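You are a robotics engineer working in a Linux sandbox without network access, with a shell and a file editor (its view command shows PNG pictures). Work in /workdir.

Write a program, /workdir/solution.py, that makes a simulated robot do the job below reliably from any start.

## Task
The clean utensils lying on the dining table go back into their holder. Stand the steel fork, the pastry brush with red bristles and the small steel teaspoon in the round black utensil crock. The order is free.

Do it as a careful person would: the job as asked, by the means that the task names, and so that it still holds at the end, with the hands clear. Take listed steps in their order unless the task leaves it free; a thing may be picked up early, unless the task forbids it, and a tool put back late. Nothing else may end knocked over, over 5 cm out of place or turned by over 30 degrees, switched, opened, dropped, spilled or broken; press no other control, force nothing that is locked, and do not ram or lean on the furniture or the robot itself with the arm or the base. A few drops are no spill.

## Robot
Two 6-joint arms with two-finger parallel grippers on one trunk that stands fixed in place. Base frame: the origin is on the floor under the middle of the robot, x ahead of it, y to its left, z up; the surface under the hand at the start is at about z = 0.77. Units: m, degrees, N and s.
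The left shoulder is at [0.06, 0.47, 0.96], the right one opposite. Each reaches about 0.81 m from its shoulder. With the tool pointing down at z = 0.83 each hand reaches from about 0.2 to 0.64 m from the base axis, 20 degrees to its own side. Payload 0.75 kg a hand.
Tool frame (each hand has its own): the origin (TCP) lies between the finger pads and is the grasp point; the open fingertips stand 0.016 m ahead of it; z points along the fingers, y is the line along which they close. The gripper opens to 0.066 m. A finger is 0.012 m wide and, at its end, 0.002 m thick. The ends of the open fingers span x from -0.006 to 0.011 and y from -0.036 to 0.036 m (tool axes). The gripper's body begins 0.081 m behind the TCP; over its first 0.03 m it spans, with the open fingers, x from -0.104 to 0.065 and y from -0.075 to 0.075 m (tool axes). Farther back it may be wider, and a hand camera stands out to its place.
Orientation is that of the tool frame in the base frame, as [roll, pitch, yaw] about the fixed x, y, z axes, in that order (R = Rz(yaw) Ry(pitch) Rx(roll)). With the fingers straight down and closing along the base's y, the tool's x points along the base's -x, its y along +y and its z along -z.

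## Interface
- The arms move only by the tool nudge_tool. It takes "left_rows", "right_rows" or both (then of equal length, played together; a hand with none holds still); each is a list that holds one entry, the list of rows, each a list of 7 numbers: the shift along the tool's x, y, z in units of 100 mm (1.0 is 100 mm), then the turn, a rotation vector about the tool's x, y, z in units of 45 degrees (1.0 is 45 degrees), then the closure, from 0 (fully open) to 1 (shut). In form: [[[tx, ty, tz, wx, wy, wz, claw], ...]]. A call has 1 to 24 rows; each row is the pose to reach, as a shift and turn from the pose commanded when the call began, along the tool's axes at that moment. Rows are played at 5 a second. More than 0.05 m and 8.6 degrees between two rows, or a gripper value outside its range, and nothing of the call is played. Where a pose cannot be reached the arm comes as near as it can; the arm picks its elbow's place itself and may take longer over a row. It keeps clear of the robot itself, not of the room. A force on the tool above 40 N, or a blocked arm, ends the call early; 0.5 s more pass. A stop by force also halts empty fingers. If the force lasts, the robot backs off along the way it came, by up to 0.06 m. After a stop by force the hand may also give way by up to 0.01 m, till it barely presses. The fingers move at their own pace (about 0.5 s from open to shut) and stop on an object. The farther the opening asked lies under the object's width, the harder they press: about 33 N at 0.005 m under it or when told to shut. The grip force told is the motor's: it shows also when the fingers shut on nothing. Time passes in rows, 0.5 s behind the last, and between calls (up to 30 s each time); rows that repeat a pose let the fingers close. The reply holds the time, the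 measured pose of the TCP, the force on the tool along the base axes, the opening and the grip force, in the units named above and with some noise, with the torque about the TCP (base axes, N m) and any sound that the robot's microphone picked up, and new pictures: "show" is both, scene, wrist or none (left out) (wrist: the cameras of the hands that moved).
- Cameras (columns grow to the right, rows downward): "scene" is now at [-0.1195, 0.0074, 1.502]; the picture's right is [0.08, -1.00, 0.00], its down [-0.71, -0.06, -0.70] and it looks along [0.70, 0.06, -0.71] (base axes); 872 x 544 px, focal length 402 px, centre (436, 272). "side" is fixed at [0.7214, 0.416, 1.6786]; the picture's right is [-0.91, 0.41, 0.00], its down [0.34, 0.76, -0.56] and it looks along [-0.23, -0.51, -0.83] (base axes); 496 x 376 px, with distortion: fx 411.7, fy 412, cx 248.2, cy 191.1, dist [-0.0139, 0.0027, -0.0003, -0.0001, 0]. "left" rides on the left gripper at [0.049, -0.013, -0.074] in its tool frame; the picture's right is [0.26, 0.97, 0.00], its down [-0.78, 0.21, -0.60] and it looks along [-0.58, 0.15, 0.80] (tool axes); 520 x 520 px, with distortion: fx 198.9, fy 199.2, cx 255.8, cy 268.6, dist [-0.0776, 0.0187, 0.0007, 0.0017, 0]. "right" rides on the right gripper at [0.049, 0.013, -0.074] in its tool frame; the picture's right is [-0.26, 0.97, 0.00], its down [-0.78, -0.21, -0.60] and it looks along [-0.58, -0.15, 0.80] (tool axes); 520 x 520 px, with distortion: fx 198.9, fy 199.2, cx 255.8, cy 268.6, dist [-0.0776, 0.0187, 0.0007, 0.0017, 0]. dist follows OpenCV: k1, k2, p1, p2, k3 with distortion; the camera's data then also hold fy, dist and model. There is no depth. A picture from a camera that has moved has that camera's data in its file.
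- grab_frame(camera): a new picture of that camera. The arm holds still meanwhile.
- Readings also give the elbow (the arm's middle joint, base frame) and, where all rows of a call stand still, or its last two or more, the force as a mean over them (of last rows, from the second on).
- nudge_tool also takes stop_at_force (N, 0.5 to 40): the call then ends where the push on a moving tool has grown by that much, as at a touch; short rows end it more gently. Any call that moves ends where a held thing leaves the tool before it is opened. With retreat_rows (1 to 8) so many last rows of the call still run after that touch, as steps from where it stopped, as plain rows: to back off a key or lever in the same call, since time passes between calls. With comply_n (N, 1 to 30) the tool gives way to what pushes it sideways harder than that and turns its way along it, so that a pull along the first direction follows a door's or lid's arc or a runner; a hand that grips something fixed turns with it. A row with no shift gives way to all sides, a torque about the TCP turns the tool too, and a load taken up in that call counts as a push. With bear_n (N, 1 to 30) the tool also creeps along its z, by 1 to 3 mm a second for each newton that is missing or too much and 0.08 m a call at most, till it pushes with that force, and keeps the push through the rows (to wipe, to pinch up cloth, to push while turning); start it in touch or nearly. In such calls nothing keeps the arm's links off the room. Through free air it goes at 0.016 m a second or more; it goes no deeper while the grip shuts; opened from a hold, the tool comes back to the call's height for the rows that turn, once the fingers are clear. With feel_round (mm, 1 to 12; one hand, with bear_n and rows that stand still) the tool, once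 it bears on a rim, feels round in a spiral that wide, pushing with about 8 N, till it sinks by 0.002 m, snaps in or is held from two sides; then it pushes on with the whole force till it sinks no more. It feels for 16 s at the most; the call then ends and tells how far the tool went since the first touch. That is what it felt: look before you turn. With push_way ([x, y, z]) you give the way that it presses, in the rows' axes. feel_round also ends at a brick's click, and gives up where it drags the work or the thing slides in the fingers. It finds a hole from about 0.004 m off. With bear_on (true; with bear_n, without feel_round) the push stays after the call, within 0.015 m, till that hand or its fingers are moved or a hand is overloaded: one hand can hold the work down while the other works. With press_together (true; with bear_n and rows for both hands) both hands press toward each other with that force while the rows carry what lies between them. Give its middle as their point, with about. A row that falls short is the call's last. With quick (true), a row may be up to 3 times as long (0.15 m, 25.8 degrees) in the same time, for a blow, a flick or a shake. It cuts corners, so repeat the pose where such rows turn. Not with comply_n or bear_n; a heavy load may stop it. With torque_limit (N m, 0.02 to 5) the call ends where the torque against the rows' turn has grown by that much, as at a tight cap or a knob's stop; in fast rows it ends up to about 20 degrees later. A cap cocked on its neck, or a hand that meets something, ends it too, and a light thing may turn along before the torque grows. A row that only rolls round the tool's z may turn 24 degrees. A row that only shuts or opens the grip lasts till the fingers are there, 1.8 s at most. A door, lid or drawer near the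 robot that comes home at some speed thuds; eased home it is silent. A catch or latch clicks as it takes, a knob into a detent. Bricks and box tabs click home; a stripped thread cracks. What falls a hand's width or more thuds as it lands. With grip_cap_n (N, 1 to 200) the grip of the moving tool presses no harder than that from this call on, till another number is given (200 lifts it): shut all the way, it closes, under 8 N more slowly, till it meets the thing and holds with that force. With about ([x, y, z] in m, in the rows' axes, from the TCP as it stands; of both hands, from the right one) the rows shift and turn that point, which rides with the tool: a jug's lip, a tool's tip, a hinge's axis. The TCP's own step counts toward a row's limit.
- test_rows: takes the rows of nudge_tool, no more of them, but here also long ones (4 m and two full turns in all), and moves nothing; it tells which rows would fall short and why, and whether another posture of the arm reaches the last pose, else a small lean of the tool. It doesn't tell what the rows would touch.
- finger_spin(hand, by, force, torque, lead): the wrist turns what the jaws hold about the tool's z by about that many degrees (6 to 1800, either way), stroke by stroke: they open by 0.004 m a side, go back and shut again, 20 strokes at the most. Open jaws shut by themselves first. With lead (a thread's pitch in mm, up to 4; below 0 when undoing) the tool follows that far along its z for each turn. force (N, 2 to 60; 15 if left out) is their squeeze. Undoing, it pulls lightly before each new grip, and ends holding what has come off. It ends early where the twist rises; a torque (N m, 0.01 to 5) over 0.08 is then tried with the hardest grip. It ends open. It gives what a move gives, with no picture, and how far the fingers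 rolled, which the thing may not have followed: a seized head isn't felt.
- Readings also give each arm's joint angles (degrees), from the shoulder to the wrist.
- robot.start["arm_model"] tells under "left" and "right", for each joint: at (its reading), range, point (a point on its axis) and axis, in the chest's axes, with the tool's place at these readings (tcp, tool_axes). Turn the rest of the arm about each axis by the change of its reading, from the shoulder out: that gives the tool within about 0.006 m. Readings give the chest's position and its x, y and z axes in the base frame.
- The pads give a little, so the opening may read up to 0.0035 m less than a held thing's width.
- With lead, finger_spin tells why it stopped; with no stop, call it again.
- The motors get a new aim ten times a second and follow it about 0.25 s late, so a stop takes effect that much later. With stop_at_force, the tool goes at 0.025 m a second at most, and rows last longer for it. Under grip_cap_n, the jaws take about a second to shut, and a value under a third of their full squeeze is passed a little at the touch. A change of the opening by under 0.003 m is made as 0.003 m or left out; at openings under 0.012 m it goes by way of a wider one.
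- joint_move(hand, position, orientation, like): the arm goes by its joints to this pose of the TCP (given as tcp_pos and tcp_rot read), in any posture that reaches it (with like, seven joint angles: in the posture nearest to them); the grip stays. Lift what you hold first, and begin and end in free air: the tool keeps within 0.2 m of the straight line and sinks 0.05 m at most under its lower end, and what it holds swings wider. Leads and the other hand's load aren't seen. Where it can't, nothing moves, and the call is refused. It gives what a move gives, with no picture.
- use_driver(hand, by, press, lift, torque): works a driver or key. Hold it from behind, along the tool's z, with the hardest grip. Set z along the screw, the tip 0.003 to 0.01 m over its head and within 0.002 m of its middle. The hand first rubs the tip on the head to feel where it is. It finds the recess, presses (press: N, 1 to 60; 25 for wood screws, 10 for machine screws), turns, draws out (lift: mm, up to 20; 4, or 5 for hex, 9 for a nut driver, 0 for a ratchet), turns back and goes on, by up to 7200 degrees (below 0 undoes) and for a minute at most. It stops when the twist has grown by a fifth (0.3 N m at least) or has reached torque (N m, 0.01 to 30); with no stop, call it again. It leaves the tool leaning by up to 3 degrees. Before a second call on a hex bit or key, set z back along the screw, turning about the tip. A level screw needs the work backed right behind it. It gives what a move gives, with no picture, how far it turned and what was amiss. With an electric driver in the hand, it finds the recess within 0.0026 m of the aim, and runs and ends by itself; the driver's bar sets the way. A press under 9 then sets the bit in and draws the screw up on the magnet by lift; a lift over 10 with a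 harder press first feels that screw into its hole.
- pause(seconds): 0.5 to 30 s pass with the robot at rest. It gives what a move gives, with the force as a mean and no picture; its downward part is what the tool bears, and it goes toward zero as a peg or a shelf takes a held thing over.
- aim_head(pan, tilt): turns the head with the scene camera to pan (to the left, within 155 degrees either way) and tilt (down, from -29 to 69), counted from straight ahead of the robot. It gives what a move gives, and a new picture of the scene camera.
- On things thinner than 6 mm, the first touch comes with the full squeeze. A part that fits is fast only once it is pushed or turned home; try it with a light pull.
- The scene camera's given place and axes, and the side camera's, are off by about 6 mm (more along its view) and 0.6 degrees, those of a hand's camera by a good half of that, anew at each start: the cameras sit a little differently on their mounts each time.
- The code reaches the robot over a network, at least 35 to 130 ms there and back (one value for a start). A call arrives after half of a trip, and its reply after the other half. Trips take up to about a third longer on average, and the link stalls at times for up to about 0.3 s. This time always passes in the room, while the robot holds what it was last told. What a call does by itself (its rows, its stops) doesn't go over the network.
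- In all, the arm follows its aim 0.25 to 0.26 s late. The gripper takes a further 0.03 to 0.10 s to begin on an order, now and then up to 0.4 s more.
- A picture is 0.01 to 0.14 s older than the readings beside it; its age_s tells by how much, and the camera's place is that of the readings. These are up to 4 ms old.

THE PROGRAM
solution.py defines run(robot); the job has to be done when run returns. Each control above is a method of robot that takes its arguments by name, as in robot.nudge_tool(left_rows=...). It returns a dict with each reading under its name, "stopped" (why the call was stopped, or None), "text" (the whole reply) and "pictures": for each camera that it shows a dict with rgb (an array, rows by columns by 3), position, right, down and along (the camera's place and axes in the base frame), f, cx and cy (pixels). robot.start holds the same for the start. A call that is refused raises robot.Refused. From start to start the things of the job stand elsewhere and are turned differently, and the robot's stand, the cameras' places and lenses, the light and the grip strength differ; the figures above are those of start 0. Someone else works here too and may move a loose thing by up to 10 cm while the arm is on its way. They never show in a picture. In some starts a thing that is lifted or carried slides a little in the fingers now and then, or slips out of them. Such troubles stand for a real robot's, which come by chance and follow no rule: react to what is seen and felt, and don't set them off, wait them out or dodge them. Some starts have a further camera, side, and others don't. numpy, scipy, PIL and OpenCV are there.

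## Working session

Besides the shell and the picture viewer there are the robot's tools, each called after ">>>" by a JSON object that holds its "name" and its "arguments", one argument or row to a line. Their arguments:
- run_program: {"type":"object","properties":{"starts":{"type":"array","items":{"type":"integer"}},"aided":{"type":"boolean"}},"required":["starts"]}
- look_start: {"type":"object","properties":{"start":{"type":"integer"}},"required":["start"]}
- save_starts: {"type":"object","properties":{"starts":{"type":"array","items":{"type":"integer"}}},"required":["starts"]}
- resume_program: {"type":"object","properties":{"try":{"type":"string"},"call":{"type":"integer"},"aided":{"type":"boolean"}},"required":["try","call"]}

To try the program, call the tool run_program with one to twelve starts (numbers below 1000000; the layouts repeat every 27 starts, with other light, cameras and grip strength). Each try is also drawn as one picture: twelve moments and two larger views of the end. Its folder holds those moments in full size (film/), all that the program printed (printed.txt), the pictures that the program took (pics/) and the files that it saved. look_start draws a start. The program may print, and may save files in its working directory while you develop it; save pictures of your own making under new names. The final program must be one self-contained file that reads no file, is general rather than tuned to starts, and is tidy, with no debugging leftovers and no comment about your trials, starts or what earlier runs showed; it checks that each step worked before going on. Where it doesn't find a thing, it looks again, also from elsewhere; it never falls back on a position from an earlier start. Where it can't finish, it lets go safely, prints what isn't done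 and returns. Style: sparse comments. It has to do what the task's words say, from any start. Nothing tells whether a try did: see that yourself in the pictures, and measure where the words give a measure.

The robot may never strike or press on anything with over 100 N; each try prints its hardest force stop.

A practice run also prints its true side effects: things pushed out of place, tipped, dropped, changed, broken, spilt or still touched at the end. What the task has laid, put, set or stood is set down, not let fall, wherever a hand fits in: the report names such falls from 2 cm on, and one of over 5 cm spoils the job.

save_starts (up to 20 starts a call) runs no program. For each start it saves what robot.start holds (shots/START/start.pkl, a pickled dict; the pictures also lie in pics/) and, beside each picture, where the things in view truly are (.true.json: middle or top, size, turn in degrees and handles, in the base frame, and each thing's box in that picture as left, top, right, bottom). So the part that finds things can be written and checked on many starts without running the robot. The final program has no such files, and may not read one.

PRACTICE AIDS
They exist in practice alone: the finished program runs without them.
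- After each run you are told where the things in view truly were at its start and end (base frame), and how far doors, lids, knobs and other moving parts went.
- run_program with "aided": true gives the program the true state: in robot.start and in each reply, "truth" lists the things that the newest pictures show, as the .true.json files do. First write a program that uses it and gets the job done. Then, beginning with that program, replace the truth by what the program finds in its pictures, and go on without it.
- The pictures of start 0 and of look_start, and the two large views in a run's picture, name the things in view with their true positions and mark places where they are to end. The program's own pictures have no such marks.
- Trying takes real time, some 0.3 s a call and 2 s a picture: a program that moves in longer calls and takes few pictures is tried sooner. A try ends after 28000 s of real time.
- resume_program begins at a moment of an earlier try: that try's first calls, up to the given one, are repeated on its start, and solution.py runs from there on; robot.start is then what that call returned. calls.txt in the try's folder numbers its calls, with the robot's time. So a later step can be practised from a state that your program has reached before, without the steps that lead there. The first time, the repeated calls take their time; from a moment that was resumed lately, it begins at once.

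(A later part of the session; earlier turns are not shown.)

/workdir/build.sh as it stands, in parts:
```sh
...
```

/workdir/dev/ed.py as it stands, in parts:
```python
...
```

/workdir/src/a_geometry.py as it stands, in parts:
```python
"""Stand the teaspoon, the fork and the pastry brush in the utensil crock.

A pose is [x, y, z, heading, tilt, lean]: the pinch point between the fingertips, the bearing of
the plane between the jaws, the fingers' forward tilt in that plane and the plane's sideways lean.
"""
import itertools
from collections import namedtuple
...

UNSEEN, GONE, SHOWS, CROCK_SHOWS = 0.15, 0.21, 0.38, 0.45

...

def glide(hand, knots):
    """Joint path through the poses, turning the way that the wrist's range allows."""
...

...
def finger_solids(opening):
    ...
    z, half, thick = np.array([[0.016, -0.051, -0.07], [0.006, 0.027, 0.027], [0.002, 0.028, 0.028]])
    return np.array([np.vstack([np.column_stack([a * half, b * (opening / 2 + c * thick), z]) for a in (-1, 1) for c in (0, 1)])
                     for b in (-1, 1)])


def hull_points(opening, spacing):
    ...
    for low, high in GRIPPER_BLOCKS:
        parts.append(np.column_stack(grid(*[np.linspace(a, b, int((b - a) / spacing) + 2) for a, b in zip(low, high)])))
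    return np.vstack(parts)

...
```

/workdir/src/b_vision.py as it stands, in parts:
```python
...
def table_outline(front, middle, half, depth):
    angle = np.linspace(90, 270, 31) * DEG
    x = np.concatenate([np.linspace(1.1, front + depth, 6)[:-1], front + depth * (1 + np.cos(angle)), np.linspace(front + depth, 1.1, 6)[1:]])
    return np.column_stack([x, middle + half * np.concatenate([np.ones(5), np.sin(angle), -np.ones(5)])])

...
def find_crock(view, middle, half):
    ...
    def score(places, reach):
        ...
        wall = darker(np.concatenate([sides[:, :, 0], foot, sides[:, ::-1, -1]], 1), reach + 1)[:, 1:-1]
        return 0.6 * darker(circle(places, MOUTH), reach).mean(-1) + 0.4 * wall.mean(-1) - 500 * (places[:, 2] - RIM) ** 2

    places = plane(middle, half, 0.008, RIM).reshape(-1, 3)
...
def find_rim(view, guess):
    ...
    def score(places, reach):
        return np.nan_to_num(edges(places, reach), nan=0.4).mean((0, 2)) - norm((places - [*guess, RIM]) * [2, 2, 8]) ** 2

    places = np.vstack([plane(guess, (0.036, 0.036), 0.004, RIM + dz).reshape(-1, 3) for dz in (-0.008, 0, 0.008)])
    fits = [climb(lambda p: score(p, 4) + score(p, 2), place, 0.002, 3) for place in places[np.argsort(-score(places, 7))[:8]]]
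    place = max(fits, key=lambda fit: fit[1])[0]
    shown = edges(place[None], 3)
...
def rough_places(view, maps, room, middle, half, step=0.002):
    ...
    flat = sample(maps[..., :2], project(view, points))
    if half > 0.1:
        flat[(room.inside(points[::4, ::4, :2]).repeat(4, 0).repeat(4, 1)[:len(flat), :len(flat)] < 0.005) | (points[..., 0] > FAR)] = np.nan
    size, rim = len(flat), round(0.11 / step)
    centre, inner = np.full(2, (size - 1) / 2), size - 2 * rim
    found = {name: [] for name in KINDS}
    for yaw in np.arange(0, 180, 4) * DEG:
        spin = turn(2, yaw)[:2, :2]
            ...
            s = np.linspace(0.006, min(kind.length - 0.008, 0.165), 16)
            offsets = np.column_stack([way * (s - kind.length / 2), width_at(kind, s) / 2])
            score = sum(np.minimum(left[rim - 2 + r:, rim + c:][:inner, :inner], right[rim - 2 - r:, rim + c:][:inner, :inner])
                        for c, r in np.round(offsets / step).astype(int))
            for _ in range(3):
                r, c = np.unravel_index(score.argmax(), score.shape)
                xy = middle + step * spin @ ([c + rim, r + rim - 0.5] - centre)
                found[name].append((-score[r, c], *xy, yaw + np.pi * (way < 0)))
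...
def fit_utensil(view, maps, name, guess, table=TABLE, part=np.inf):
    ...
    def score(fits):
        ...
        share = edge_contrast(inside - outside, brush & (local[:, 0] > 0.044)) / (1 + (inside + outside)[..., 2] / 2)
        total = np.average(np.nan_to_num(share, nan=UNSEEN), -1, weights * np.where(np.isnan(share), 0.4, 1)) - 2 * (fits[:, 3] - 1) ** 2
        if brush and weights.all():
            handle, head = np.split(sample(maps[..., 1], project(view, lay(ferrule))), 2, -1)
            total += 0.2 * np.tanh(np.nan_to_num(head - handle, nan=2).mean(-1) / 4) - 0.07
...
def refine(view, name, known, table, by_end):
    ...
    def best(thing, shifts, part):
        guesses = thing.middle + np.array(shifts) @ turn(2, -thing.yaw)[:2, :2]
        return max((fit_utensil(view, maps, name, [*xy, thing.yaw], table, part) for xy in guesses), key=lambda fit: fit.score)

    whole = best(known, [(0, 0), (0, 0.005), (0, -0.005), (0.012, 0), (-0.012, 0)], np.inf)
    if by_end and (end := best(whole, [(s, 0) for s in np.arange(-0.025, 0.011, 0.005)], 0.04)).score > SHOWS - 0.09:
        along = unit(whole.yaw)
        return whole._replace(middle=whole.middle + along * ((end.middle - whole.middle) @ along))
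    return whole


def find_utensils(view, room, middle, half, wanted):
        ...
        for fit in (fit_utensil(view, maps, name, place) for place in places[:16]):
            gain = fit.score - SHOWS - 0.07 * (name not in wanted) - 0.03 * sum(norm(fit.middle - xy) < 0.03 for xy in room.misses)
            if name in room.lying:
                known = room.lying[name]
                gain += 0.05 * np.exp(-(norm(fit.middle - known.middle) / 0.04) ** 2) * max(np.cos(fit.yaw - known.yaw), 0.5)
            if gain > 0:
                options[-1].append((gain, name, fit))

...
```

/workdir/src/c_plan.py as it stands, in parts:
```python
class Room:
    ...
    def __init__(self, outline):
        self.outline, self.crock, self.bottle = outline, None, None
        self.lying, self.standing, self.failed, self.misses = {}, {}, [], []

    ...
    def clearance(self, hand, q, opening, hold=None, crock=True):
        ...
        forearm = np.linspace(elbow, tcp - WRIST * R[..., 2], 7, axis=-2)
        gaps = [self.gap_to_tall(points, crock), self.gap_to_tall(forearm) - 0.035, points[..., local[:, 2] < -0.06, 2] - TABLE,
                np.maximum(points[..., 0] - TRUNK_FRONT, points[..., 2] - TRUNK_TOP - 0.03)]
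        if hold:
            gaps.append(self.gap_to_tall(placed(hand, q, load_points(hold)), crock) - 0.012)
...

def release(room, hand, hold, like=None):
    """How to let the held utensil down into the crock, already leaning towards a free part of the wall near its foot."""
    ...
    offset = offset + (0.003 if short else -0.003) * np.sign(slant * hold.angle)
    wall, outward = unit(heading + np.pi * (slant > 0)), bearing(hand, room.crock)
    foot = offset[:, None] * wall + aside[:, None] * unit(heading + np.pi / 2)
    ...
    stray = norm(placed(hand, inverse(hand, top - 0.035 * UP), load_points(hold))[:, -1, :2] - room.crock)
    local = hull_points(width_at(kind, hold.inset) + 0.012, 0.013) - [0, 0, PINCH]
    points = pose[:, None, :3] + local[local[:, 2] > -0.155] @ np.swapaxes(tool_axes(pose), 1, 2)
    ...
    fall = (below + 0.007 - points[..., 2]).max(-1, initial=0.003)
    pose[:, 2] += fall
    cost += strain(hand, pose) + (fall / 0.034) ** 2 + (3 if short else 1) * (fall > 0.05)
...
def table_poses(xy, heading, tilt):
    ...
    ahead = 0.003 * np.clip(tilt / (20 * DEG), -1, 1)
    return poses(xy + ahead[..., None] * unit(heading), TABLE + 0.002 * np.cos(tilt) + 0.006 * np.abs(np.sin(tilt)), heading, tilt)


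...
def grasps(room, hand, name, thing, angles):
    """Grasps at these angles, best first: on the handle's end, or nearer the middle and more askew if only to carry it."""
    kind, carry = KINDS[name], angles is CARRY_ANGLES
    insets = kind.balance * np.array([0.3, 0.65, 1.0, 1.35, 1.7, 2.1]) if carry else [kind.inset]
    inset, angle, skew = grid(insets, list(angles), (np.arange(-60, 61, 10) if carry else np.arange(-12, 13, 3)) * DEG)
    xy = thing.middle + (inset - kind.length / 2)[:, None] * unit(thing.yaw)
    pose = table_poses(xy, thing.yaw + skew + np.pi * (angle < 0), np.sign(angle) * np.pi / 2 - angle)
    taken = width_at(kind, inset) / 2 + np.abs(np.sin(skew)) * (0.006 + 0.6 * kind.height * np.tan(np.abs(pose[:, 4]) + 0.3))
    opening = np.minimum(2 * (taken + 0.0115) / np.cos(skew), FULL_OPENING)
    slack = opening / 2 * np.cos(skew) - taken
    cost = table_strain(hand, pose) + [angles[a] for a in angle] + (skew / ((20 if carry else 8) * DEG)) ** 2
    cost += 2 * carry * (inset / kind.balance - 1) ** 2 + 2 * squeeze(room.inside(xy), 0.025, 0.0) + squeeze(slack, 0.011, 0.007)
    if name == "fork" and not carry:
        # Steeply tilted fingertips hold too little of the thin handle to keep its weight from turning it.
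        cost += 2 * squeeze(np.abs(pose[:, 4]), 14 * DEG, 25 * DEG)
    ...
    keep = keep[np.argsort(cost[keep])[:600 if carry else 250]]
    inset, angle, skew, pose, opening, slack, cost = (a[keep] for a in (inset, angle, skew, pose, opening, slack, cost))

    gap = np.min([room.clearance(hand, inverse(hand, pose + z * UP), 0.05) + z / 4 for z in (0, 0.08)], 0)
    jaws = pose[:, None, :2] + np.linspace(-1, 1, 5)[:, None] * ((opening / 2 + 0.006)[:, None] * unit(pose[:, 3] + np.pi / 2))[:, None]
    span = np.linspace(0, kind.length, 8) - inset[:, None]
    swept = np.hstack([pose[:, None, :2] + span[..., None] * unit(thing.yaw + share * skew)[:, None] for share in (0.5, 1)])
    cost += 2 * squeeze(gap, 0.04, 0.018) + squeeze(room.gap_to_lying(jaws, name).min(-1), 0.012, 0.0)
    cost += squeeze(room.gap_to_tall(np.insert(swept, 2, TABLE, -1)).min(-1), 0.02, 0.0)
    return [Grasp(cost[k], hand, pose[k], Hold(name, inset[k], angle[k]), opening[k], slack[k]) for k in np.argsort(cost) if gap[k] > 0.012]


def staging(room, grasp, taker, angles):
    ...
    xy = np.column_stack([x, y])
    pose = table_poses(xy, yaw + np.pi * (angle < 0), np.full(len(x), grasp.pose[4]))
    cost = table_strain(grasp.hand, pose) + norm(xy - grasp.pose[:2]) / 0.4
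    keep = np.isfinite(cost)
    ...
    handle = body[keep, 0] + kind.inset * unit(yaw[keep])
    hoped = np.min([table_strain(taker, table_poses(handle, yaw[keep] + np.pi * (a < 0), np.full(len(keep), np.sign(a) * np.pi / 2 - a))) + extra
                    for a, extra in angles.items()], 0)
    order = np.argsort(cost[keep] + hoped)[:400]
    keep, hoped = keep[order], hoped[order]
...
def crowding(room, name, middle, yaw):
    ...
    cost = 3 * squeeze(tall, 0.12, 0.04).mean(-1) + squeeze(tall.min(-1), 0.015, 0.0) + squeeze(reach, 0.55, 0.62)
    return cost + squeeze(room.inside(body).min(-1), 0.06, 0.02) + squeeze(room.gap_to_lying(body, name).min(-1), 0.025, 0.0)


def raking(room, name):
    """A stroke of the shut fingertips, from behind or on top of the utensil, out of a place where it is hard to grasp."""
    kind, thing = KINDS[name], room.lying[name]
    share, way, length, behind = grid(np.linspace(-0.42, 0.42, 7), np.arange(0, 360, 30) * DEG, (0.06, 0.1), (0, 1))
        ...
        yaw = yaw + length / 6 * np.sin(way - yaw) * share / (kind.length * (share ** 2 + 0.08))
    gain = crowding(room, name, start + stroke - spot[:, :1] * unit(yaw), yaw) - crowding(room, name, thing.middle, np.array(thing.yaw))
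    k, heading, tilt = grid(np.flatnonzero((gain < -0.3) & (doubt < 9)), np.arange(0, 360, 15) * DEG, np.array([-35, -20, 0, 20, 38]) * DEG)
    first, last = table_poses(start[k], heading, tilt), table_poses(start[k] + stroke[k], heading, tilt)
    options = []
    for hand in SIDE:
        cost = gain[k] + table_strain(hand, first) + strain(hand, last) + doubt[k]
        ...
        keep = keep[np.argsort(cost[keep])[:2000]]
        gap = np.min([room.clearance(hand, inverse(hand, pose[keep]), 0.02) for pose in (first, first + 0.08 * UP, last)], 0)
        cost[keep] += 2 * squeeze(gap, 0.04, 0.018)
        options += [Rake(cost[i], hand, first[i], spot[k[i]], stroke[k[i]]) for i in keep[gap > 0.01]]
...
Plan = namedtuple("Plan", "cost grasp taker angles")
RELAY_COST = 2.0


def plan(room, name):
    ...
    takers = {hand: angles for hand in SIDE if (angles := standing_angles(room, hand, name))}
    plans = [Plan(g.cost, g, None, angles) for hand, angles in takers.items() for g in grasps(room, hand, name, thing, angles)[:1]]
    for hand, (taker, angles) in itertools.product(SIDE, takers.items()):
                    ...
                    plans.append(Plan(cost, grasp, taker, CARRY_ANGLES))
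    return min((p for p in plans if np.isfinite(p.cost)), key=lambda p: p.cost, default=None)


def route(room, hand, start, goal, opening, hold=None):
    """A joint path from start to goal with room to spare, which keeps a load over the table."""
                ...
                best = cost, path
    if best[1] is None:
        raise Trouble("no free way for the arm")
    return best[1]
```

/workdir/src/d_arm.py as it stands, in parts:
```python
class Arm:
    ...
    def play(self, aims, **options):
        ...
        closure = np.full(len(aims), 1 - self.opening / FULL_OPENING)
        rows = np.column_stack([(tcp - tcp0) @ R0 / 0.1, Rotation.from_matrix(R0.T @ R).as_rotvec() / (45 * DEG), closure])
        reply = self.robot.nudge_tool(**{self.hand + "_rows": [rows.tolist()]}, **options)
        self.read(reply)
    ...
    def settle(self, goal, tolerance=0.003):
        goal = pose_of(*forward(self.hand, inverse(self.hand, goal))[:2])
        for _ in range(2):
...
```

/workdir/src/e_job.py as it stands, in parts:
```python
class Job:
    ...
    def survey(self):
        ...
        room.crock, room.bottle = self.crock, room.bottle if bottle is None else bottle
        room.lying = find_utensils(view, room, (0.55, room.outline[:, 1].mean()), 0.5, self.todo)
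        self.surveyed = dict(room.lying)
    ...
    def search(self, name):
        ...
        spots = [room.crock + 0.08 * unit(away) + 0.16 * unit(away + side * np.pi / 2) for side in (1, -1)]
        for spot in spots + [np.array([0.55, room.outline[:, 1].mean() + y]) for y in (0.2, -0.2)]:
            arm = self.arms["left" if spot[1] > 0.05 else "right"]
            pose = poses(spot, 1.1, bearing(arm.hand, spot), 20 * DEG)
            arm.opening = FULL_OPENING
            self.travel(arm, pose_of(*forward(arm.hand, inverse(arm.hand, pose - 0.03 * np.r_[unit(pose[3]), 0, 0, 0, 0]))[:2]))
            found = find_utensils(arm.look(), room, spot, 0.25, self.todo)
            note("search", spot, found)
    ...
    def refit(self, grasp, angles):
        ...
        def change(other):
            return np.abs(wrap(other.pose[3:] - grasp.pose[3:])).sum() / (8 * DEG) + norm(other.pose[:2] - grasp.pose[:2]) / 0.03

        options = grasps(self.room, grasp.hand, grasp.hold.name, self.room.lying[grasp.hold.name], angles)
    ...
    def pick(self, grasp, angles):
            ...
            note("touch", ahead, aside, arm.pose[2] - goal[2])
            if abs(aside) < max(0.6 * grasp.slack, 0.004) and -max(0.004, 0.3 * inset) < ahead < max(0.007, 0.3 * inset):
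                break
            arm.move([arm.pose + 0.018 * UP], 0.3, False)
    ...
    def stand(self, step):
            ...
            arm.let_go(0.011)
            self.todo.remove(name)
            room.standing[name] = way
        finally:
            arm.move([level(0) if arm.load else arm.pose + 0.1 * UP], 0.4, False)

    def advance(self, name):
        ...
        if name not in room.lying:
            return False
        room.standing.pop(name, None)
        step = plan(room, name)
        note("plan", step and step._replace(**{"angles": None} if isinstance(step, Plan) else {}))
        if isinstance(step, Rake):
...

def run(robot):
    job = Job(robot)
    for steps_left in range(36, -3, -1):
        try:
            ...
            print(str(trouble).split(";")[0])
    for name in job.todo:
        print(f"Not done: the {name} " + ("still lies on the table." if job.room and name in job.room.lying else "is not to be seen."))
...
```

```bash
cd /workdir; mkdir -p old/v020; cp src/* old/v020/; python3 - <<'E'
exec(open('/workdir/dev/ed.py').read())
# ---- geometry
sub(A,'''"""Stand the teaspoon, the fork and the pastry brush in the utensil crock.

A pose is''','''"""Stand the teaspoon, the fork and the pastry brush in the utensil crock.

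The head's camera finds the things and a hand's camera aims each grasp. A utensil is pinched at the end of its
handle, turned head down and lowered into the crock; one that lies badly for that is first laid or raked elsewhere.

A pose is''')
sub(A,'''UNSEEN, GONE, SHOWS, CROCK_SHOWS = 0.15''','''# Scores of an outline in a picture.
UNSEEN, GONE, SHOWS, CROCK_SHOWS = 0.15''')
sub(A,'''    return np.array([np.vstack([np.column_stack([a * half, b * (opening / 2 + c * thick), z]) for a in (-1, 1) for c in (0, 1)])
                     for b in (-1, 1)])
''','''    finger = np.vstack([np.column_stack([a * half, opening / 2 + b * thick, z]) for a in (-1, 1) for b in (0, 1)])
    return np.array([finger * [1, -1, 1], finger])
''')
sub(A,'''        parts.append(np.column_stack(grid(*[np.linspace(a, b, int((b - a) / spacing) + 2) for a, b in zip(low, high)])))
''','''        ticks = [np.linspace(a, b, int((b - a) / spacing) + 2) for a, b in zip(low, high)]
        parts.append(np.column_stack(grid(*ticks)))
''')
sub(A,'''def glide(hand, knots):''','''def within_reach(hand, pose):
    return pose_of(*forward(hand, inverse(hand, pose))[:2])


def glide(hand, knots):''')
sub(D,'''goal = pose_of(*forward(self.hand, inverse(self.hand, goal))[:2])''','''goal = within_reach(self.hand, goal)''')
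# ---- vision
sub(B,'''    x = np.concatenate([np.linspace(1.1, front + depth, 6)[:-1], front + depth * (1 + np.cos(angle)), np.linspace(front + depth, 1.1, 6)[1:]])
''','''    straight = np.linspace(front + depth, 1.1, 6)[1:]
    x = np.concatenate([straight[::-1], front + depth * (1 + np.cos(angle)), straight])
''')
sub(B,'''        return 0.6 * darker(circle(places, MOUTH), reach).mean(-1) + 0.4 * wall.mean(-1) - 500 * (places[:, 2] - RIM) ** 2
''','''        mouth = darker(circle(places, MOUTH), reach)
        return 0.6 * mouth.mean(-1) + 0.4 * wall.mean(-1) - 500 * (places[:, 2] - RIM) ** 2
''')
sub(B,'''        return np.nan_to_num(edges(places, reach), nan=0.4).mean((0, 2)) - norm((places - [*guess, RIM]) * [2, 2, 8]) ** 2
''','''        astray = norm((places - [*guess, RIM]) * [2, 2, 8])
        return np.nan_to_num(edges(places, reach), nan=0.4).mean((0, 2)) - astray ** 2
''')
sub(B,'''    fits = [climb(lambda p: score(p, 4) + score(p, 2), place, 0.002, 3) for place in places[np.argsort(-score(places, 7))[:8]]]
''','''    places = places[np.argsort(-score(places, 7))[:8]]
    fits = [climb(lambda p: score(p, 4) + score(p, 2), place, 0.002, 3) for place in places]
''')
sub(B,'''    if half > 0.1:
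        flat[(room.inside(points[::4, ::4, :2]).repeat(4, 0).repeat(4, 1)[:len(flat), :len(flat)] < 0.005) | (points[..., 0] > FAR)] = np.nan
    size, rim = len(flat), round(0.11 / step)
    centre, inner = np.full(2, (size - 1) / 2), size - 2 * rim
    found = {name: [] for name in KINDS}
''','''    size, border = len(flat), round(0.11 / step)
    centre, inner = np.full(2, (size - 1) / 2), size - 2 * border
    if half > 0.1:
        from_edge = room.inside(points[::4, ::4, :2]).repeat(4, 0).repeat(4, 1)[:size, :size]
        flat[(from_edge < 0.005) | (points[..., 0] > FAR)] = np.nan

    def shifted(image, rows, columns):
        return image[border - 2 + rows:, border + columns:][:inner, :inner]

    found = {name: [] for name in KINDS}
''')
sub(B,'''            offsets = np.column_stack([way * (s - kind.length / 2), width_at(kind, s) / 2])
            score = sum(np.minimum(left[rim - 2 + r:, rim + c:][:inner, :inner], right[rim - 2 - r:, rim + c:][:inner, :inner])
                        for c, r in np.round(offsets / step).astype(int))
''','''            offsets = np.column_stack([way * (s - kind.length / 2), width_at(kind, s) / 2])
            score = sum(np.minimum(shifted(left, r, c), shifted(right, -r, c))
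                        for c, r in np.round(offsets / step).astype(int))
''')
sub(B,'''([c + rim, r + rim - 0.5] - centre)''','''([c + border, r + border - 0.5] - centre)''')
sub(B,'''        total = np.average(np.nan_to_num(share, nan=UNSEEN), -1, weights * np.where(np.isnan(share), 0.4, 1)) - 2 * (fits[:, 3] - 1) ** 2
''','''        total = np.average(np.nan_to_num(share, nan=UNSEEN), -1, weights * np.where(np.isnan(share), 0.4, 1))
        total -= 2 * (fits[:, 3] - 1) ** 2
''')
sub(B,'''        return max((fit_utensil(view, maps, name, [*xy, thing.yaw], table, part) for xy in guesses), key=lambda fit: fit.score)
''','''        fits = [fit_utensil(view, maps, name, [*xy, thing.yaw], table, part) for xy in guesses]
        return max(fits, key=lambda fit: fit.score)
''')
sub(B,'''    if by_end and (end := best(whole, [(s, 0) for s in np.arange(-0.025, 0.011, 0.005)], 0.04)).score > SHOWS - 0.09:
        along = unit(whole.yaw)
        return whole._replace(middle=whole.middle + along * ((end.middle - whole.middle) @ along))
    return whole
''','''    if by_end:
        end, along = best(whole, [(s, 0) for s in np.arange(-0.025, 0.011, 0.005)], 0.04), unit(whole.yaw)
        if end.score > SHOWS - 0.09:
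            return whole._replace(middle=whole.middle + along * ((end.middle - whole.middle) @ along))
    return whole
''')
sub(B,'''            gain = fit.score - SHOWS - 0.07 * (name not in wanted) - 0.03 * sum(norm(fit.middle - xy) < 0.03 for xy in room.misses)
            if name in room.lying:
                known = room.lying[name]
                gain += 0.05 * np.exp(-(norm(fit.middle - known.middle) / 0.04) ** 2) * max(np.cos(fit.yaw - known.yaw), 0.5)
''','''            gain = fit.score - SHOWS - 0.07 * (name not in wanted)
            gain -= 0.03 * sum(norm(fit.middle - xy) < 0.03 for xy in room.misses)
            if known := room.lying.get(name):
                near = np.exp(-(norm(fit.middle - known.middle) / 0.04) ** 2)
                gain += 0.05 * near * max(np.cos(fit.yaw - known.yaw), 0.5)
''')
# ---- planning
sub(C,'''        gaps = [self.gap_to_tall(points, crock), self.gap_to_tall(forearm) - 0.035, points[..., local[:, 2] < -0.06, 2] - TABLE,
''','''        gaps = [self.gap_to_tall(points, crock), self.gap_to_tall(forearm) - 0.035,
                points[..., local[:, 2] < -0.06, 2] - TABLE,
''')
cut(C,'''def release(room, hand, hold, like=None):''','''    wall, outward = unit(heading''','''def height_to_clear(room, pose, opening):
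    """How much higher than these poses the hand must stay for the rim and the utensils that stand in the crock."""
    local = hull_points(opening, 0.013) - [0, 0, PINCH]
    points = pose[:, None, :3] + local[local[:, 2] > -0.155] @ np.swapaxes(tool_axes(pose), 1, 2)
    xy = points[..., :2] - room.crock
    below = RIM * (np.abs(norm(xy) - (MOUTH + CROCK_TOP) / 2) < 0.010)
    for name, other in room.standing.items():
        below = np.maximum(below, (FLOOR + KINDS[name].length) * (norm(xy - other.upper) < 0.025))
    return (below + 0.007 - points[..., 2]).max(-1, initial=0.003)


def release(room, hand, hold, like=None):
    """How to let the held utensil down into the crock, leaning towards a free part of the wall near its foot."""
    kind = KINDS[hold.name]
    drop, short = kind.length - hold.inset, kind.length < RIM - FLOOR
    if short:
        slants, offsets, asides = (-17, -13, 13, 17), [0.006], [0]
    else:
        slants, offsets, asides = (-13, -9, 9, 13), (0.004, 0.014), (-0.022, 0, 0.022)
    heading, slant, offset, aside = grid(np.arange(0, 360, 6) * DEG, np.array(slants) * DEG, offsets, asides)
    # A long one's foot strays the way the fingers point; a short one's skips farther when it leans towards the hand.
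    offset = offset + (0.003 if short else -0.003) * np.sign(slant * hold.angle)
''')
cut(C,'''    local = hull_points(width_at(kind, hold.inset) + 0.012, 0.013)''','''    pose[:, 2] += fall''','''    fall = height_to_clear(room, pose, width_at(kind, hold.inset) + 0.012)
''')
sub(C,'''    return poses(xy + ahead[..., None] * unit(heading), TABLE + 0.002 * np.cos(tilt) + 0.006 * np.abs(np.sin(tilt)), heading, tilt)
''','''    height = 0.002 * np.cos(tilt) + 0.006 * np.abs(np.sin(tilt))
    return poses(xy + ahead[..., None] * unit(heading), TABLE + height, heading, tilt)


def pinch_poses(xy, yaw, angle):
    """Poses that pinch a lying utensil at xy so that it is held at this angle to the fingers."""
    return table_poses(xy, yaw + np.pi * (angle < 0), np.sign(angle) * np.pi / 2 - angle)
''')
sub(C,'''    """Grasps at these angles, best first: on the handle's end, or nearer the middle and more askew if only to carry it."""
''','''    """Grasps at these angles, best first: at the handle's end, or anywhere and more askew if only to carry it."""
''')
sub(C,'''    inset, angle, skew = grid(insets, list(angles), (np.arange(-60, 61, 10) if carry else np.arange(-12, 13, 3)) * DEG)
''','''    skews = np.arange(-60, 61, 10) if carry else np.arange(-12, 13, 3)
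    inset, angle, skew = grid(insets, list(angles), skews * DEG)
''')
sub(C,'''    pose = table_poses(xy, thing.yaw + skew + np.pi * (angle < 0), np.sign(angle) * np.pi / 2 - angle)
    taken = width_at(kind, inset) / 2 + np.abs(np.sin(skew)) * (0.006 + 0.6 * kind.height * np.tan(np.abs(pose[:, 4]) + 0.3))
''','''    pose = pinch_poses(xy, thing.yaw + skew, angle)
    fingertip = 0.006 + 0.6 * kind.height * np.tan(np.abs(pose[:, 4]) + 0.3)
    taken = width_at(kind, inset) / 2 + np.abs(np.sin(skew)) * fingertip
''')
sub(C,'''    cost += 2 * carry * (inset / kind.balance - 1) ** 2 + 2 * squeeze(room.inside(xy), 0.025, 0.0) + squeeze(slack, 0.011, 0.007)
''','''    cost += 2 * carry * (inset / kind.balance - 1) ** 2
    cost += 2 * squeeze(room.inside(xy), 0.025, 0.0) + squeeze(slack, 0.011, 0.007)
''')
sub(C,'''    inset, angle, skew, pose, opening, slack, cost = (a[keep] for a in (inset, angle, skew, pose, opening, slack, cost))
''','''    inset, angle, skew, pose = inset[keep], angle[keep], skew[keep], pose[keep]
    opening, slack, cost = opening[keep], slack[keep], cost[keep]
''')
cut(C,'''    jaws = pose[:, None, :2] + np.linspace(-1, 1, 5)''','''    cost += 2 * squeeze(gap, 0.04, 0.018) + squeeze(room.gap_to_lying(jaws''','''    xy, outer = pose[:, None, :2], (opening / 2 + 0.006)[:, None] * unit(pose[:, 3] + np.pi / 2)
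    jaws = xy + np.linspace(-1, 1, 5)[:, None] * outer[:, None]
    span = np.linspace(0, kind.length, 8) - inset[:, None]
    swept = np.hstack([xy + span[..., None] * unit(thing.yaw + share * skew)[:, None] for share in (0.5, 1)])
''')
sub(C,'''    return [Grasp(cost[k], hand, pose[k], Hold(name, inset[k], angle[k]), opening[k], slack[k]) for k in np.argsort(cost) if gap[k] > 0.012]
''','''    return [Grasp(cost[k], hand, pose[k], Hold(name, inset[k], angle[k]), opening[k], slack[k])
            for k in np.argsort(cost) if gap[k] > 0.012]
''')
sub(C,'''    hoped = np.min([table_strain(taker, table_poses(handle, yaw[keep] + np.pi * (a < 0), np.full(len(keep), np.sign(a) * np.pi / 2 - a))) + extra
                    for a, extra in angles.items()], 0)
''','''    hoped = np.min([table_strain(taker, pinch_poses(handle, yaw[keep], a)) + extra for a, extra in angles.items()], 0)
''')
sub(C,'''    pose = table_poses(xy, yaw + np.pi * (angle < 0), np.full(len(x), grasp.pose[4]))
''','''    pose = table_poses(xy, yaw + np.pi * (angle < 0), grasp.pose[4])
''')
sub(C,'''    return cost + squeeze(room.inside(body).min(-1), 0.06, 0.02) + squeeze(room.gap_to_lying(body, name).min(-1), 0.025, 0.0)
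''','''    edge, others = room.inside(body).min(-1), room.gap_to_lying(body, name).min(-1)
    return cost + squeeze(edge, 0.06, 0.02) + squeeze(others, 0.025, 0.0)
''')
sub(C,'''    """A stroke of the shut fingertips, from behind or on top of the utensil, out of a place where it is hard to grasp."""
''','''    """A stroke of the shut fingertips, behind the utensil or on it, out of a place where it is hard to grasp."""
''')
cut(C,'''    gain = crowding(room, name, start + stroke''','''    first, last = table_poses(start[k]''','''    gain = crowding(room, name, start + stroke - spot[:, :1] * unit(yaw), yaw)
    gain -= crowding(room, name, thing.middle, np.array(thing.yaw))
    useful = np.flatnonzero((gain < -0.3) & (doubt < 9))
    k, heading, tilt = grid(useful, np.arange(0, 360, 15) * DEG, np.array([-35, -20, 0, 20, 38]) * DEG)
''')
sub(C,'''        gap = np.min([room.clearance(hand, inverse(hand, pose[keep]), 0.02) for pose in (first, first + 0.08 * UP, last)], 0)
''','''        passed = np.array([first[keep] + 0.08 * UP, first[keep], last[keep]])
        gap = room.clearance(hand, inverse(hand, passed), 0.02).min(0)
''')
cut(C,'''    plans = [Plan(g.cost, g, None, angles) for hand''','''    return min((p for p in plans if''','''    plans = [Plan(grasp.cost, grasp, None, angles)
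             for hand, angles in takers.items() for grasp in grasps(room, hand, name, thing, angles)[:1]]
    for hand, (taker, angles) in itertools.product(SIDE, takers.items()):
        options = {}
        for grasp in carries[hand]:
            options.setdefault((grasp.hold.angle > 0, round(grasp.pose[4] / (25 * DEG))), grasp)
        for grasp in list(options.values())[:4]:
            if grasp.cost + RELAY_COST + min(angles.values()) < min([p.cost for p in plans], default=np.inf):
                cost = grasp.cost + RELAY_COST + staging(room, grasp, taker, angles)[0]
                plans.append(Plan(cost, grasp, taker, angles))
                if hand != taker and cost > TWO_RELAYS_COST:
                    cost = grasp.cost + TWO_RELAYS_COST + staging(room, grasp, taker, CARRY_ANGLES)[0]
                    plans.append(Plan(cost, grasp, taker, CARRY_ANGLES))
''')
sub(C,'''RELAY_COST = 2.0
''','''RELAY_COST, TWO_RELAYS_COST = 2.0, 15.0
''')
cut(C,'''def route(room, hand, start, goal, opening, hold=None):''','''    if best[1] is None:
        raise Trouble("no free way''','''def detours(room, hand, start, goal, loaded):
    """Joint paths from start to goal at several heights: direct, drawn in, or by way of the table's middle."""
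    drawn_in = -unit(bearing(hand, np.array([start[:2], goal[:2]])))
    shifts = [0 * drawn_in, 0.08 * drawn_in, 0.16 * drawn_in]
    if loaded:
        shifts += [[share * ([0.58, room.middle] - start[:2]), [0, 0]] for share in (0.35, 0.7)]
    for height, shift in itertools.product((0.0, 0.82, 0.85, 0.9, 0.96, 1.02, 1.08, 1.14, 1.2), shifts):
        vias = np.array([start, goal])
        vias[:, 2] = np.maximum(vias[:, 2], height)
        vias[:, :2] += shift
        for a, b in (vias, (vias[0], goal), (start, vias[1])):
            first, last = glide(hand, [start, a]), glide(hand, [b, goal])
            for middle in (glide(hand, [a, b]), swing(first[-1], last[0])):
                yield np.vstack([first, middle, last])


def route(room, hand, start, goal, opening, hold=None):
    """A joint path from start to goal with room to spare, which keeps a load over the table."""
    local = np.vstack([finger_solids(opening)[:, 0], *([load_points(hold)] if hold else [])])
    options = []
    for path in filter(smooth, detours(room, hand, start, goal, hold is not None)):
        points = placed(hand, path, local)
        low = points[..., 2].min(-1) - TABLE
        steps = norm(np.diff(points[:, [0, -1]], axis=0)).mean(1)
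        cost = steps.sum() + 0.3 * squeeze(low.min(), min(0.035, low[0], low[-1]), 0.0)
        cost += 0.1 * squeeze(path[:, 4].min(), 25 * DEG, 14 * DEG)
        cost += 0.006 * np.minimum(squeeze(path[:, 2], 56 * DEG, 46 * DEG), 2).sum()
        if hold:
            cost += steps @ room.drop_risk(points[1:, [-8, -4]]).mean(1) / 0.15
        if low.min() > min(0.015, low[0], low[-1]) - 0.003:
            options.append((cost, path))
    ends = min(0.045, room.clearance(hand, inverse(hand, np.array([start, goal])), opening, hold).min())
    best = np.inf, None
    for cost, path in sorted(options, key=lambda option: option[0]):
        if cost < best[0]:
            gap = room.clearance(hand, path[::2], opening, hold)
            cost += 0.5 * squeeze(gap, 0.055, 0.03).mean() + 0.3 * squeeze(gap.min(), ends, ends - 0.01)
            if gap.min() > min(0.012, ends - 0.004) and cost < best[0]:
                best = cost, path
''')
sub(C,'''        self.outline, self.crock, self.bottle = outline, None, None
''','''        self.outline, self.middle, self.crock, self.bottle = outline, outline[:, 1].mean(), None, None
''')
# ---- arm
sub(D,'''        rows = np.column_stack([(tcp - tcp0) @ R0 / 0.1, Rotation.from_matrix(R0.T @ R).as_rotvec() / (45 * DEG), closure])
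''','''        turns = Rotation.from_matrix(R0.T @ R).as_rotvec(degrees=True)
        rows = np.column_stack([(tcp - tcp0) @ R0 / 0.1, turns / 45, closure])
''')
# ---- job
sub(E,'''(0.55, room.outline[:, 1].mean()), 0.5''','''(0.55, room.middle), 0.5''')
sub(E,'''np.array([0.55, room.outline[:, 1].mean() + y])''','''np.array([0.55, room.middle + y])''')
sub(E,'''            pose = poses(spot, 1.1, bearing(arm.hand, spot), 20 * DEG)
            arm.opening = FULL_OPENING
            self.travel(arm, pose_of(*forward(arm.hand, inverse(arm.hand, pose - 0.03 * np.r_[unit(pose[3]), 0, 0, 0, 0]))[:2]))
''','''            heading = bearing(arm.hand, spot)
            arm.opening = FULL_OPENING
            self.travel(arm, within_reach(arm.hand, poses(spot - 0.03 * unit(heading), 1.1, heading, 20 * DEG)))
''')
sub(E,'''            return np.abs(wrap(other.pose[3:] - grasp.pose[3:])).sum() / (8 * DEG) + norm(other.pose[:2] - grasp.pose[:2]) / 0.03
''','''            difference = other.pose - grasp.pose
            return np.abs(wrap(difference[3:])).sum() / (8 * DEG) + norm(difference[:2]) / 0.03
''')
sub(E,'''            if abs(aside) < max(0.6 * grasp.slack, 0.004) and -max(0.004, 0.3 * inset) < ahead < max(0.007, 0.3 * inset):
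''','''            astride = abs(aside) < max(0.6 * grasp.slack, 0.004)
            if astride and -max(0.004, 0.3 * inset) < ahead < max(0.007, 0.3 * inset):
''')
sub(E,'''            self.todo.remove(name)
            room.standing[name] = way
        finally:
''','''            self.todo.remove(name)
        finally:
            if not arm.load or arm.width < 0.003:
                room.standing[name] = way
''')
cut(E,'''def run(robot):''','''    for steps_left in range''','''    def report(self):
        for name in self.todo:
            if self.room and name in self.room.lying:
                print(f"Not done: the {name} still lies on the table.")
            elif self.room and name in self.room.standing:
                print(f"Not sure: the {name} slipped in the crock's mouth and is not on the table.")
            else:
                print(f"Not done: the {name} is not to be seen.")
        if not self.todo:
            print("The teaspoon, the fork and the pastry brush are in the crock.")


def run(robot):
    job = Job(robot)
''')
s=open(E).read()
i=s.index('''    for name in job.todo:
        print(f"Not done''')
s=s[:i]+'    job.report()\n'
s=s.replace('''        return False


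    def report''','''        return False

    def report''')
open(E,'w').write(s)
E
grep -n '.\{121,\}' src/*.py; ./build.sh; tail -40 src/e_job.py; cat tmp/p2.py
```

```text
1247 solution.py
            except Trouble:
                room.failed.append(step.grasp.pose)
                raise
        return step is not None

    def step(self):
        """Go on with one of the utensils, putting off those that keep giving trouble."""
        for name in sorted(self.todo, key=lambda name: self.tries[name] // 4):
            try:
                if self.tries[name] < 12 and self.advance(name):
                    return True
            except (Trouble, self.robot.Refused) as trouble:
                print(f"{name}: {str(trouble).split(';')[0]}")
                self.tries[name] += 1
                return True
        return False

    def report(self):
        for name in self.todo:
            if self.room and name in self.room.lying:
                print(f"Not done: the {name} still lies on the table.")
            elif self.room and name in self.room.standing:
                print(f"Not sure: the {name} slipped in the crock's mouth and is not on the table.")
            else:
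                print(f"Not done: the {name} is not to be seen.")
        if not self.todo:
            print("The teaspoon, the fork and the pastry brush are in the crock.")


def run(robot):
    job = Job(robot)
    for steps_left in range(36, -3, -1):
        try:
            job.clear_hands()
            job.survey()
            if steps_left <= 0 or not job.step():
                break
        except (Trouble, robot.Refused) as trouble:
            print(str(trouble).split(";")[0])
    job.report()
exec(open('/workdir/dev/lib.py').read())
import time
rooms=pickle.load(open('/workdir/dev/rooms.pkl','rb'))
def mk(n):
    r=rooms[n]; T=layout(n)
    room=Room(r[0] if not isinstance(r,dict) else r['outline']); room.bottle=r[1] if not isinstance(r,dict) else r['bottle']
    room.crock=np.array(T['utensil crock']['centre'][:2])
    room.lying={k:Lying(np.array(T[k]['centre'][:2]),T[k]['yaw']*DEG,1) for k in KINDS}
    return room
if __name__=='__main__':
  for n in map(int,sys.argv[1:]):
    room=mk(n); print('== %d r %.3f'%(n,norm(room.crock-shoulder('right')[:2])))
    for name in KINDS:
        s='  %s '%name[:2]
        for _ in range(4):
            t0=time.time(); p=plan(room,name)
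            if p is None: s+='NO PLAN'; break
            if isinstance(p,Rake):
                th=room.lying[name]; room.lying[name]=th._replace(middle=th.middle+p.stroke); s+='[rake] '; continue
            g=p.grasp; th=room.lying[name]
            s+='[%.1fs %s c%.1f/%.1f t%.0f b%.0f sk%.0f in%.0f r%.3f'%(time.time()-t0,g.hand[0],p.cost,g.cost,g.pose[4]/DEG,g.hold.angle/DEG,wrap(g.pose[3]-th.yaw+np.pi*(g.hold.angle<0))/DEG,g.hold.inset*1000,norm(wrist_offset(g.hand,g.pose)))
            park=np.array([0.27,-0.45*SIDE[g.hand],1.12,0,0,0])
            try:
                route(room,g.hand,park,g.pose+0.09*UP,0.066)
                if p.taker:
                    c,pose=staging(room,g,p.taker,p.angles); yaw=pose[3]+np.pi*(g.hold.angle<0)
                    route(room,g.hand,g.pose+0.035*UP,pose+0.035*UP,0.012,g.hold)
                    room.lying[name]=Lying(pose[:2]+(KINDS[name].length/2-g.hold.inset)*unit(yaw),yaw,1); s+=' ->(%.2f %.2f %.0f)] '%(*room.lying[name].middle,wrap(yaw)/DEG)
                else:
                    r=release(room,g.hand,g.hold); q=inverse(g.hand,r.pose); foot=placed(g.hand,q,load_points(g.hold))[-1]
                    t0=time.time(); path=route(room,g.hand,g.pose+0.04*UP,r.top,0.012,g.hold)
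                    s+='] rel c%.1f wall%.0f th%.0f lam%.0f off%.0f fall%.0f reach%.3f q%s %.1fs'%(r.cost,wrap(np.arctan2(*r.upper[::-1])-bearing(g.hand,room.crock))/DEG,r.pose[4]/DEG,(r.pose[4]+g.hold.angle)/DEG,norm(foot[:2]-room.crock)*1000,(foot[2]-FLOOR)*1000,norm(wrist_offset(g.hand,r.pose)),np.round(q[3:]/DEG).astype(int),time.time()-t0)
                    room.standing[name]=r; del room.lying[name]
                    route(room,g.hand,r.top,park,0.03)
                    break
            except Trouble as e: s+=' TROUBLE %s'%e; break
        print(s,flush=True)
```

```bash
cd /workdir; cat dev/lib.py | head -30; ls shots | head -5; ls shots | wc -l; cat > tmp/reg.py <<'E'
import sys,glob,pickle,numpy as np,json
def load(d):
    ns={}; exec(''.join(open(f).read() for f in sorted(glob.glob(d+'/[a-e]_*.py'))),ns); return ns
exec(open('/workdir/dev/lib.py').read())
O,N=load(sys.argv[1]),load('/workdir/src')
rooms=pickle.load(open('/workdir/dev/rooms.pkl','rb'))
def mk(M,n):
    r=rooms[n]; T=layout(n)
    room=M['Room'](r[0] if not isinstance(r,dict) else r['outline']); room.bottle=r[1] if not isinstance(r,dict) else r['bottle']
    room.crock=np.array(T['utensil crock']['centre'][:2])
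    room.lying={k:M['Lying'](np.array(T[k]['centre'][:2]),T[k]['yaw']*DEG,1) for k in KINDS}
    return room
def run(M,n):
    room=mk(M,n); out=[]
    for name in KINDS:
        p=M['plan'](room,name); out.append(p.cost)
        if hasattr(p,'grasp'):
            g=p.grasp; out+=list(g.pose)
            park=np.array([0.27,-0.45*SIDE[g.hand],1.12,0,0,0])
            out.append(M['route'](room,g.hand,park,g.pose+0.09*UP,0.066).sum())
            if not p.taker:
                r=M['release'](room,g.hand,g.hold); out+=list(r.pose); room.standing[name]=r
                out.append(M['route'](room,g.hand,g.pose+0.04*UP,r.top,0.012,g.hold).sum())
        room.lying[name]=room.lying[name]
    th=room.lying['fork']; room.lying['fork']=th._replace(middle=room.crock+[0.0,0.095],yaw=0.2)
    r=M['raking'](room,'fork'); out+=[r.cost,*r.pose] if r else [0]
    return np.array(out,float)
for n in range(0,27,2):
    a,b=run(O,n),run(N,n); print(n,len(a),len(b),np.abs(a-b).max() if len(a)==len(b) else 'LEN',flush=True)
E
python3 tmp/reg.py old/v020
```

```text
import sys; sys.path[:0]=['/workdir','/workdir/dev']
from data import *
from mont import mont
for _f in ('a_geometry','b_vision','c_plan'):
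    exec(compile(open(f'/workdir/src/{_f}.py').read(),_f,'exec'))
def scene_files():
    import re
    out=[(int(re.search(r'start(\d+)',f).group(1)),f) for f in sorted(glob.glob('/workdir/runs/010_start*/pics/003_scene.png'))]
    return out+[(n,f'/workdir/shots/{n}/pics/000_scene.png') for n in range(40)]
def draw(im,view,pts,col,closed=True):
    cv2.polylines(im,[np.round(project(view,pts)*8).astype(np.int32)],closed,col,1,cv2.LINE_AA,3)
def ring(c,r,z): return np.column_stack([c+r*unit(np.linspace(0,6.283,40)),np.full(40,z)])
def wrist_view(p):
    v=load(p['file']); h=p['cam']; st=p['state']
    R=Rotation.from_euler('xyz',st[h+'_tcp_rot'],degrees=True).as_matrix(); t=np.array(st[h+'_tcp_pos'])
    v['fingers']=t+finger_solids(st[h+'_width'])@R.T; v['pose']=pose_of(t,R); v['jaws']=R[:2,1]
    return v
def lying(t): return t['foot_top_z'][1]<0.79 and t['foot_top_z'][0]>0.76
0
1
10
11
12
40Traceback (most recent call last):
  File "/workdir/tmp/reg.py", line 5, in <module>
    O,N=load(sys.argv[1]),load('/workdir/src')
        ~~~~^^^^^^^^^^^^^
  File "/workdir/dev/data.py", line 3, in load
    c = json.load(open(f[:-4] + ".json"))
                  ~~~~^^^^^^^^^^^^^^^^^^
FileNotFoundError: [Errno 2] No such file or directory: 'old/.json'
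```

```bash
cd /workdir; sed -i 's/def load(d)/def module(d)/; s/O,N=load(sys.argv\[1\]),load(/O,N=module(sys.argv[1]),module(/' tmp/reg.py; cat >> tmp/reg.py <<'E'
def flat(x):
    if x is None: return [0.]
    if isinstance(x,dict): return sum((flat(x[k]) for k in sorted(x)),[])
    if isinstance(x,(tuple,list)): return sum((flat(y) for y in x),[])
    return list(np.ravel(x))
def vis(M,f):
    v=load(f); room=M['Room'](M['find_table'](v)); room.crock,s=M['find_crock'](v,(0.62,0),(0.28,0.56)); room.bottle=M['find_bottle'](v,room)
    room.lying=M['find_utensils'](v,room,(0.55,room.outline[:,1].mean()),0.5,list(KINDS)); a=dict(room.lying)
    b=M['find_utensils'](v,room,a['fork'].middle,0.07,list(KINDS))
    return np.array(flat([room.outline,room.crock,s,room.bottle,a,b,M['refine'](v,'fork',a['fork'],0.77,True),M['find_rim'](v,room.crock)]))
for f in sorted(glob.glob('runs/032_start*/pics/003_scene.png'))[:4]:
    a,b=vis(O,f),vis(N,f); print(f,len(a),len(b),np.abs(a-b).max(),flush=True)
print(np.abs(np.sort(O['hull_points'](0.02,0.013),0)-np.sort(N['hull_points'](0.02,0.013),0)).max())
E
python3 tmp/reg.py old/v020
```

```text
0 32 32 1.1102230246251565e-16
2 25 25 1.1102230246251565e-16
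4 38 38 2.842170943040401e-14
6 38 38 0.0
8 39 39 0.0
10 39 39 0.0
12 45 45 1.1102230246251565e-16
14 39 39 1.1102230246251565e-16
16 32 32 0.0
18 38 38 0.0
20 31 31 1.1102230246251565e-16
22 38 38 0.0
24 24 24 1.1102230246251565e-16
26 38 38 0.0
runs/032_start324/pics/003_scene.png 110 110 0.0
runs/032_start326/pics/003_scene.png 110 110 0.0
runs/032_start328/pics/003_scene.png 110 110 0.0
runs/032_start329/pics/003_scene.png 110 110 2.220446049250313e-16
0.0
```

```bash
cd /workdir; cat > clean.sh <<'E'
#!/bin/sh
cd /workdir
cat src/a_geometry.py src/b_vision.py src/c_plan.py src/d_arm.py src/e_job.py | grep -v '^ *note(\|^ *debug_look(' > solution.py
python3 -m py_compile solution.py && wc -l solution.py
E
chmod +x clean.sh; ./clean.sh; cat > tmp/unused.py <<'E'
import ast,builtins,collections
src=open('/workdir/solution.py').read(); t=ast.parse(src)
loads=collections.Counter(n.id for n in ast.walk(t) if isinstance(n,ast.Name) and isinstance(n.ctx,ast.Load))
attrs=collections.Counter(n.attr for n in ast.walk(t) if isinstance(n,ast.Attribute) and isinstance(n.ctx,ast.Load))
defined=set(dir(builtins))
for n in ast.walk(t):
    if isinstance(n,(ast.FunctionDef,ast.ClassDef)):
        defined.add(n.name)
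        if not loads[n.name] and not attrs[n.name] and not n.name.startswith('__'): print('unused def',n.name)
    if isinstance(n,ast.Name) and isinstance(n.ctx,ast.Store): defined.add(n.id)
    if isinstance(n,ast.arg): defined.add(n.arg)
    if isinstance(n,ast.alias): defined.add(n.asname or n.name)
    if isinstance(n,ast.ExceptHandler) and n.name: defined.add(n.name)
    if isinstance(n,ast.Attribute) and isinstance(n.ctx,ast.Store) and not attrs[n.attr]: print('unused attr',n.attr)
print('undefined',set(loads)-defined)
for f in ast.walk(t):
    if isinstance(f,ast.FunctionDef):
        st={n.id for n in ast.walk(f) if isinstance(n,ast.Name) and isinstance(n.ctx,ast.Store)}|{a.arg for a in f.args.args}
        ld={n.id for n in ast.walk(f) if isinstance(n,ast.Name) and isinstance(n.ctx,ast.Load)}
        if st-ld-{'_','self'}: print(f.name,st-ld-{'_','self'})
for n in t.body:
    if isinstance(n,ast.Assign):
        for x in ast.walk(n):
            if isinstance(x,ast.Name) and isinstance(x.ctx,ast.Store) and not loads[x.id]: print('unused const',x.id)
E
python3 tmp/unused.py; grep -n "note\|debug\|open(" solution.py
```

```text
1236 solution.py
unused def run
undefined set()
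```

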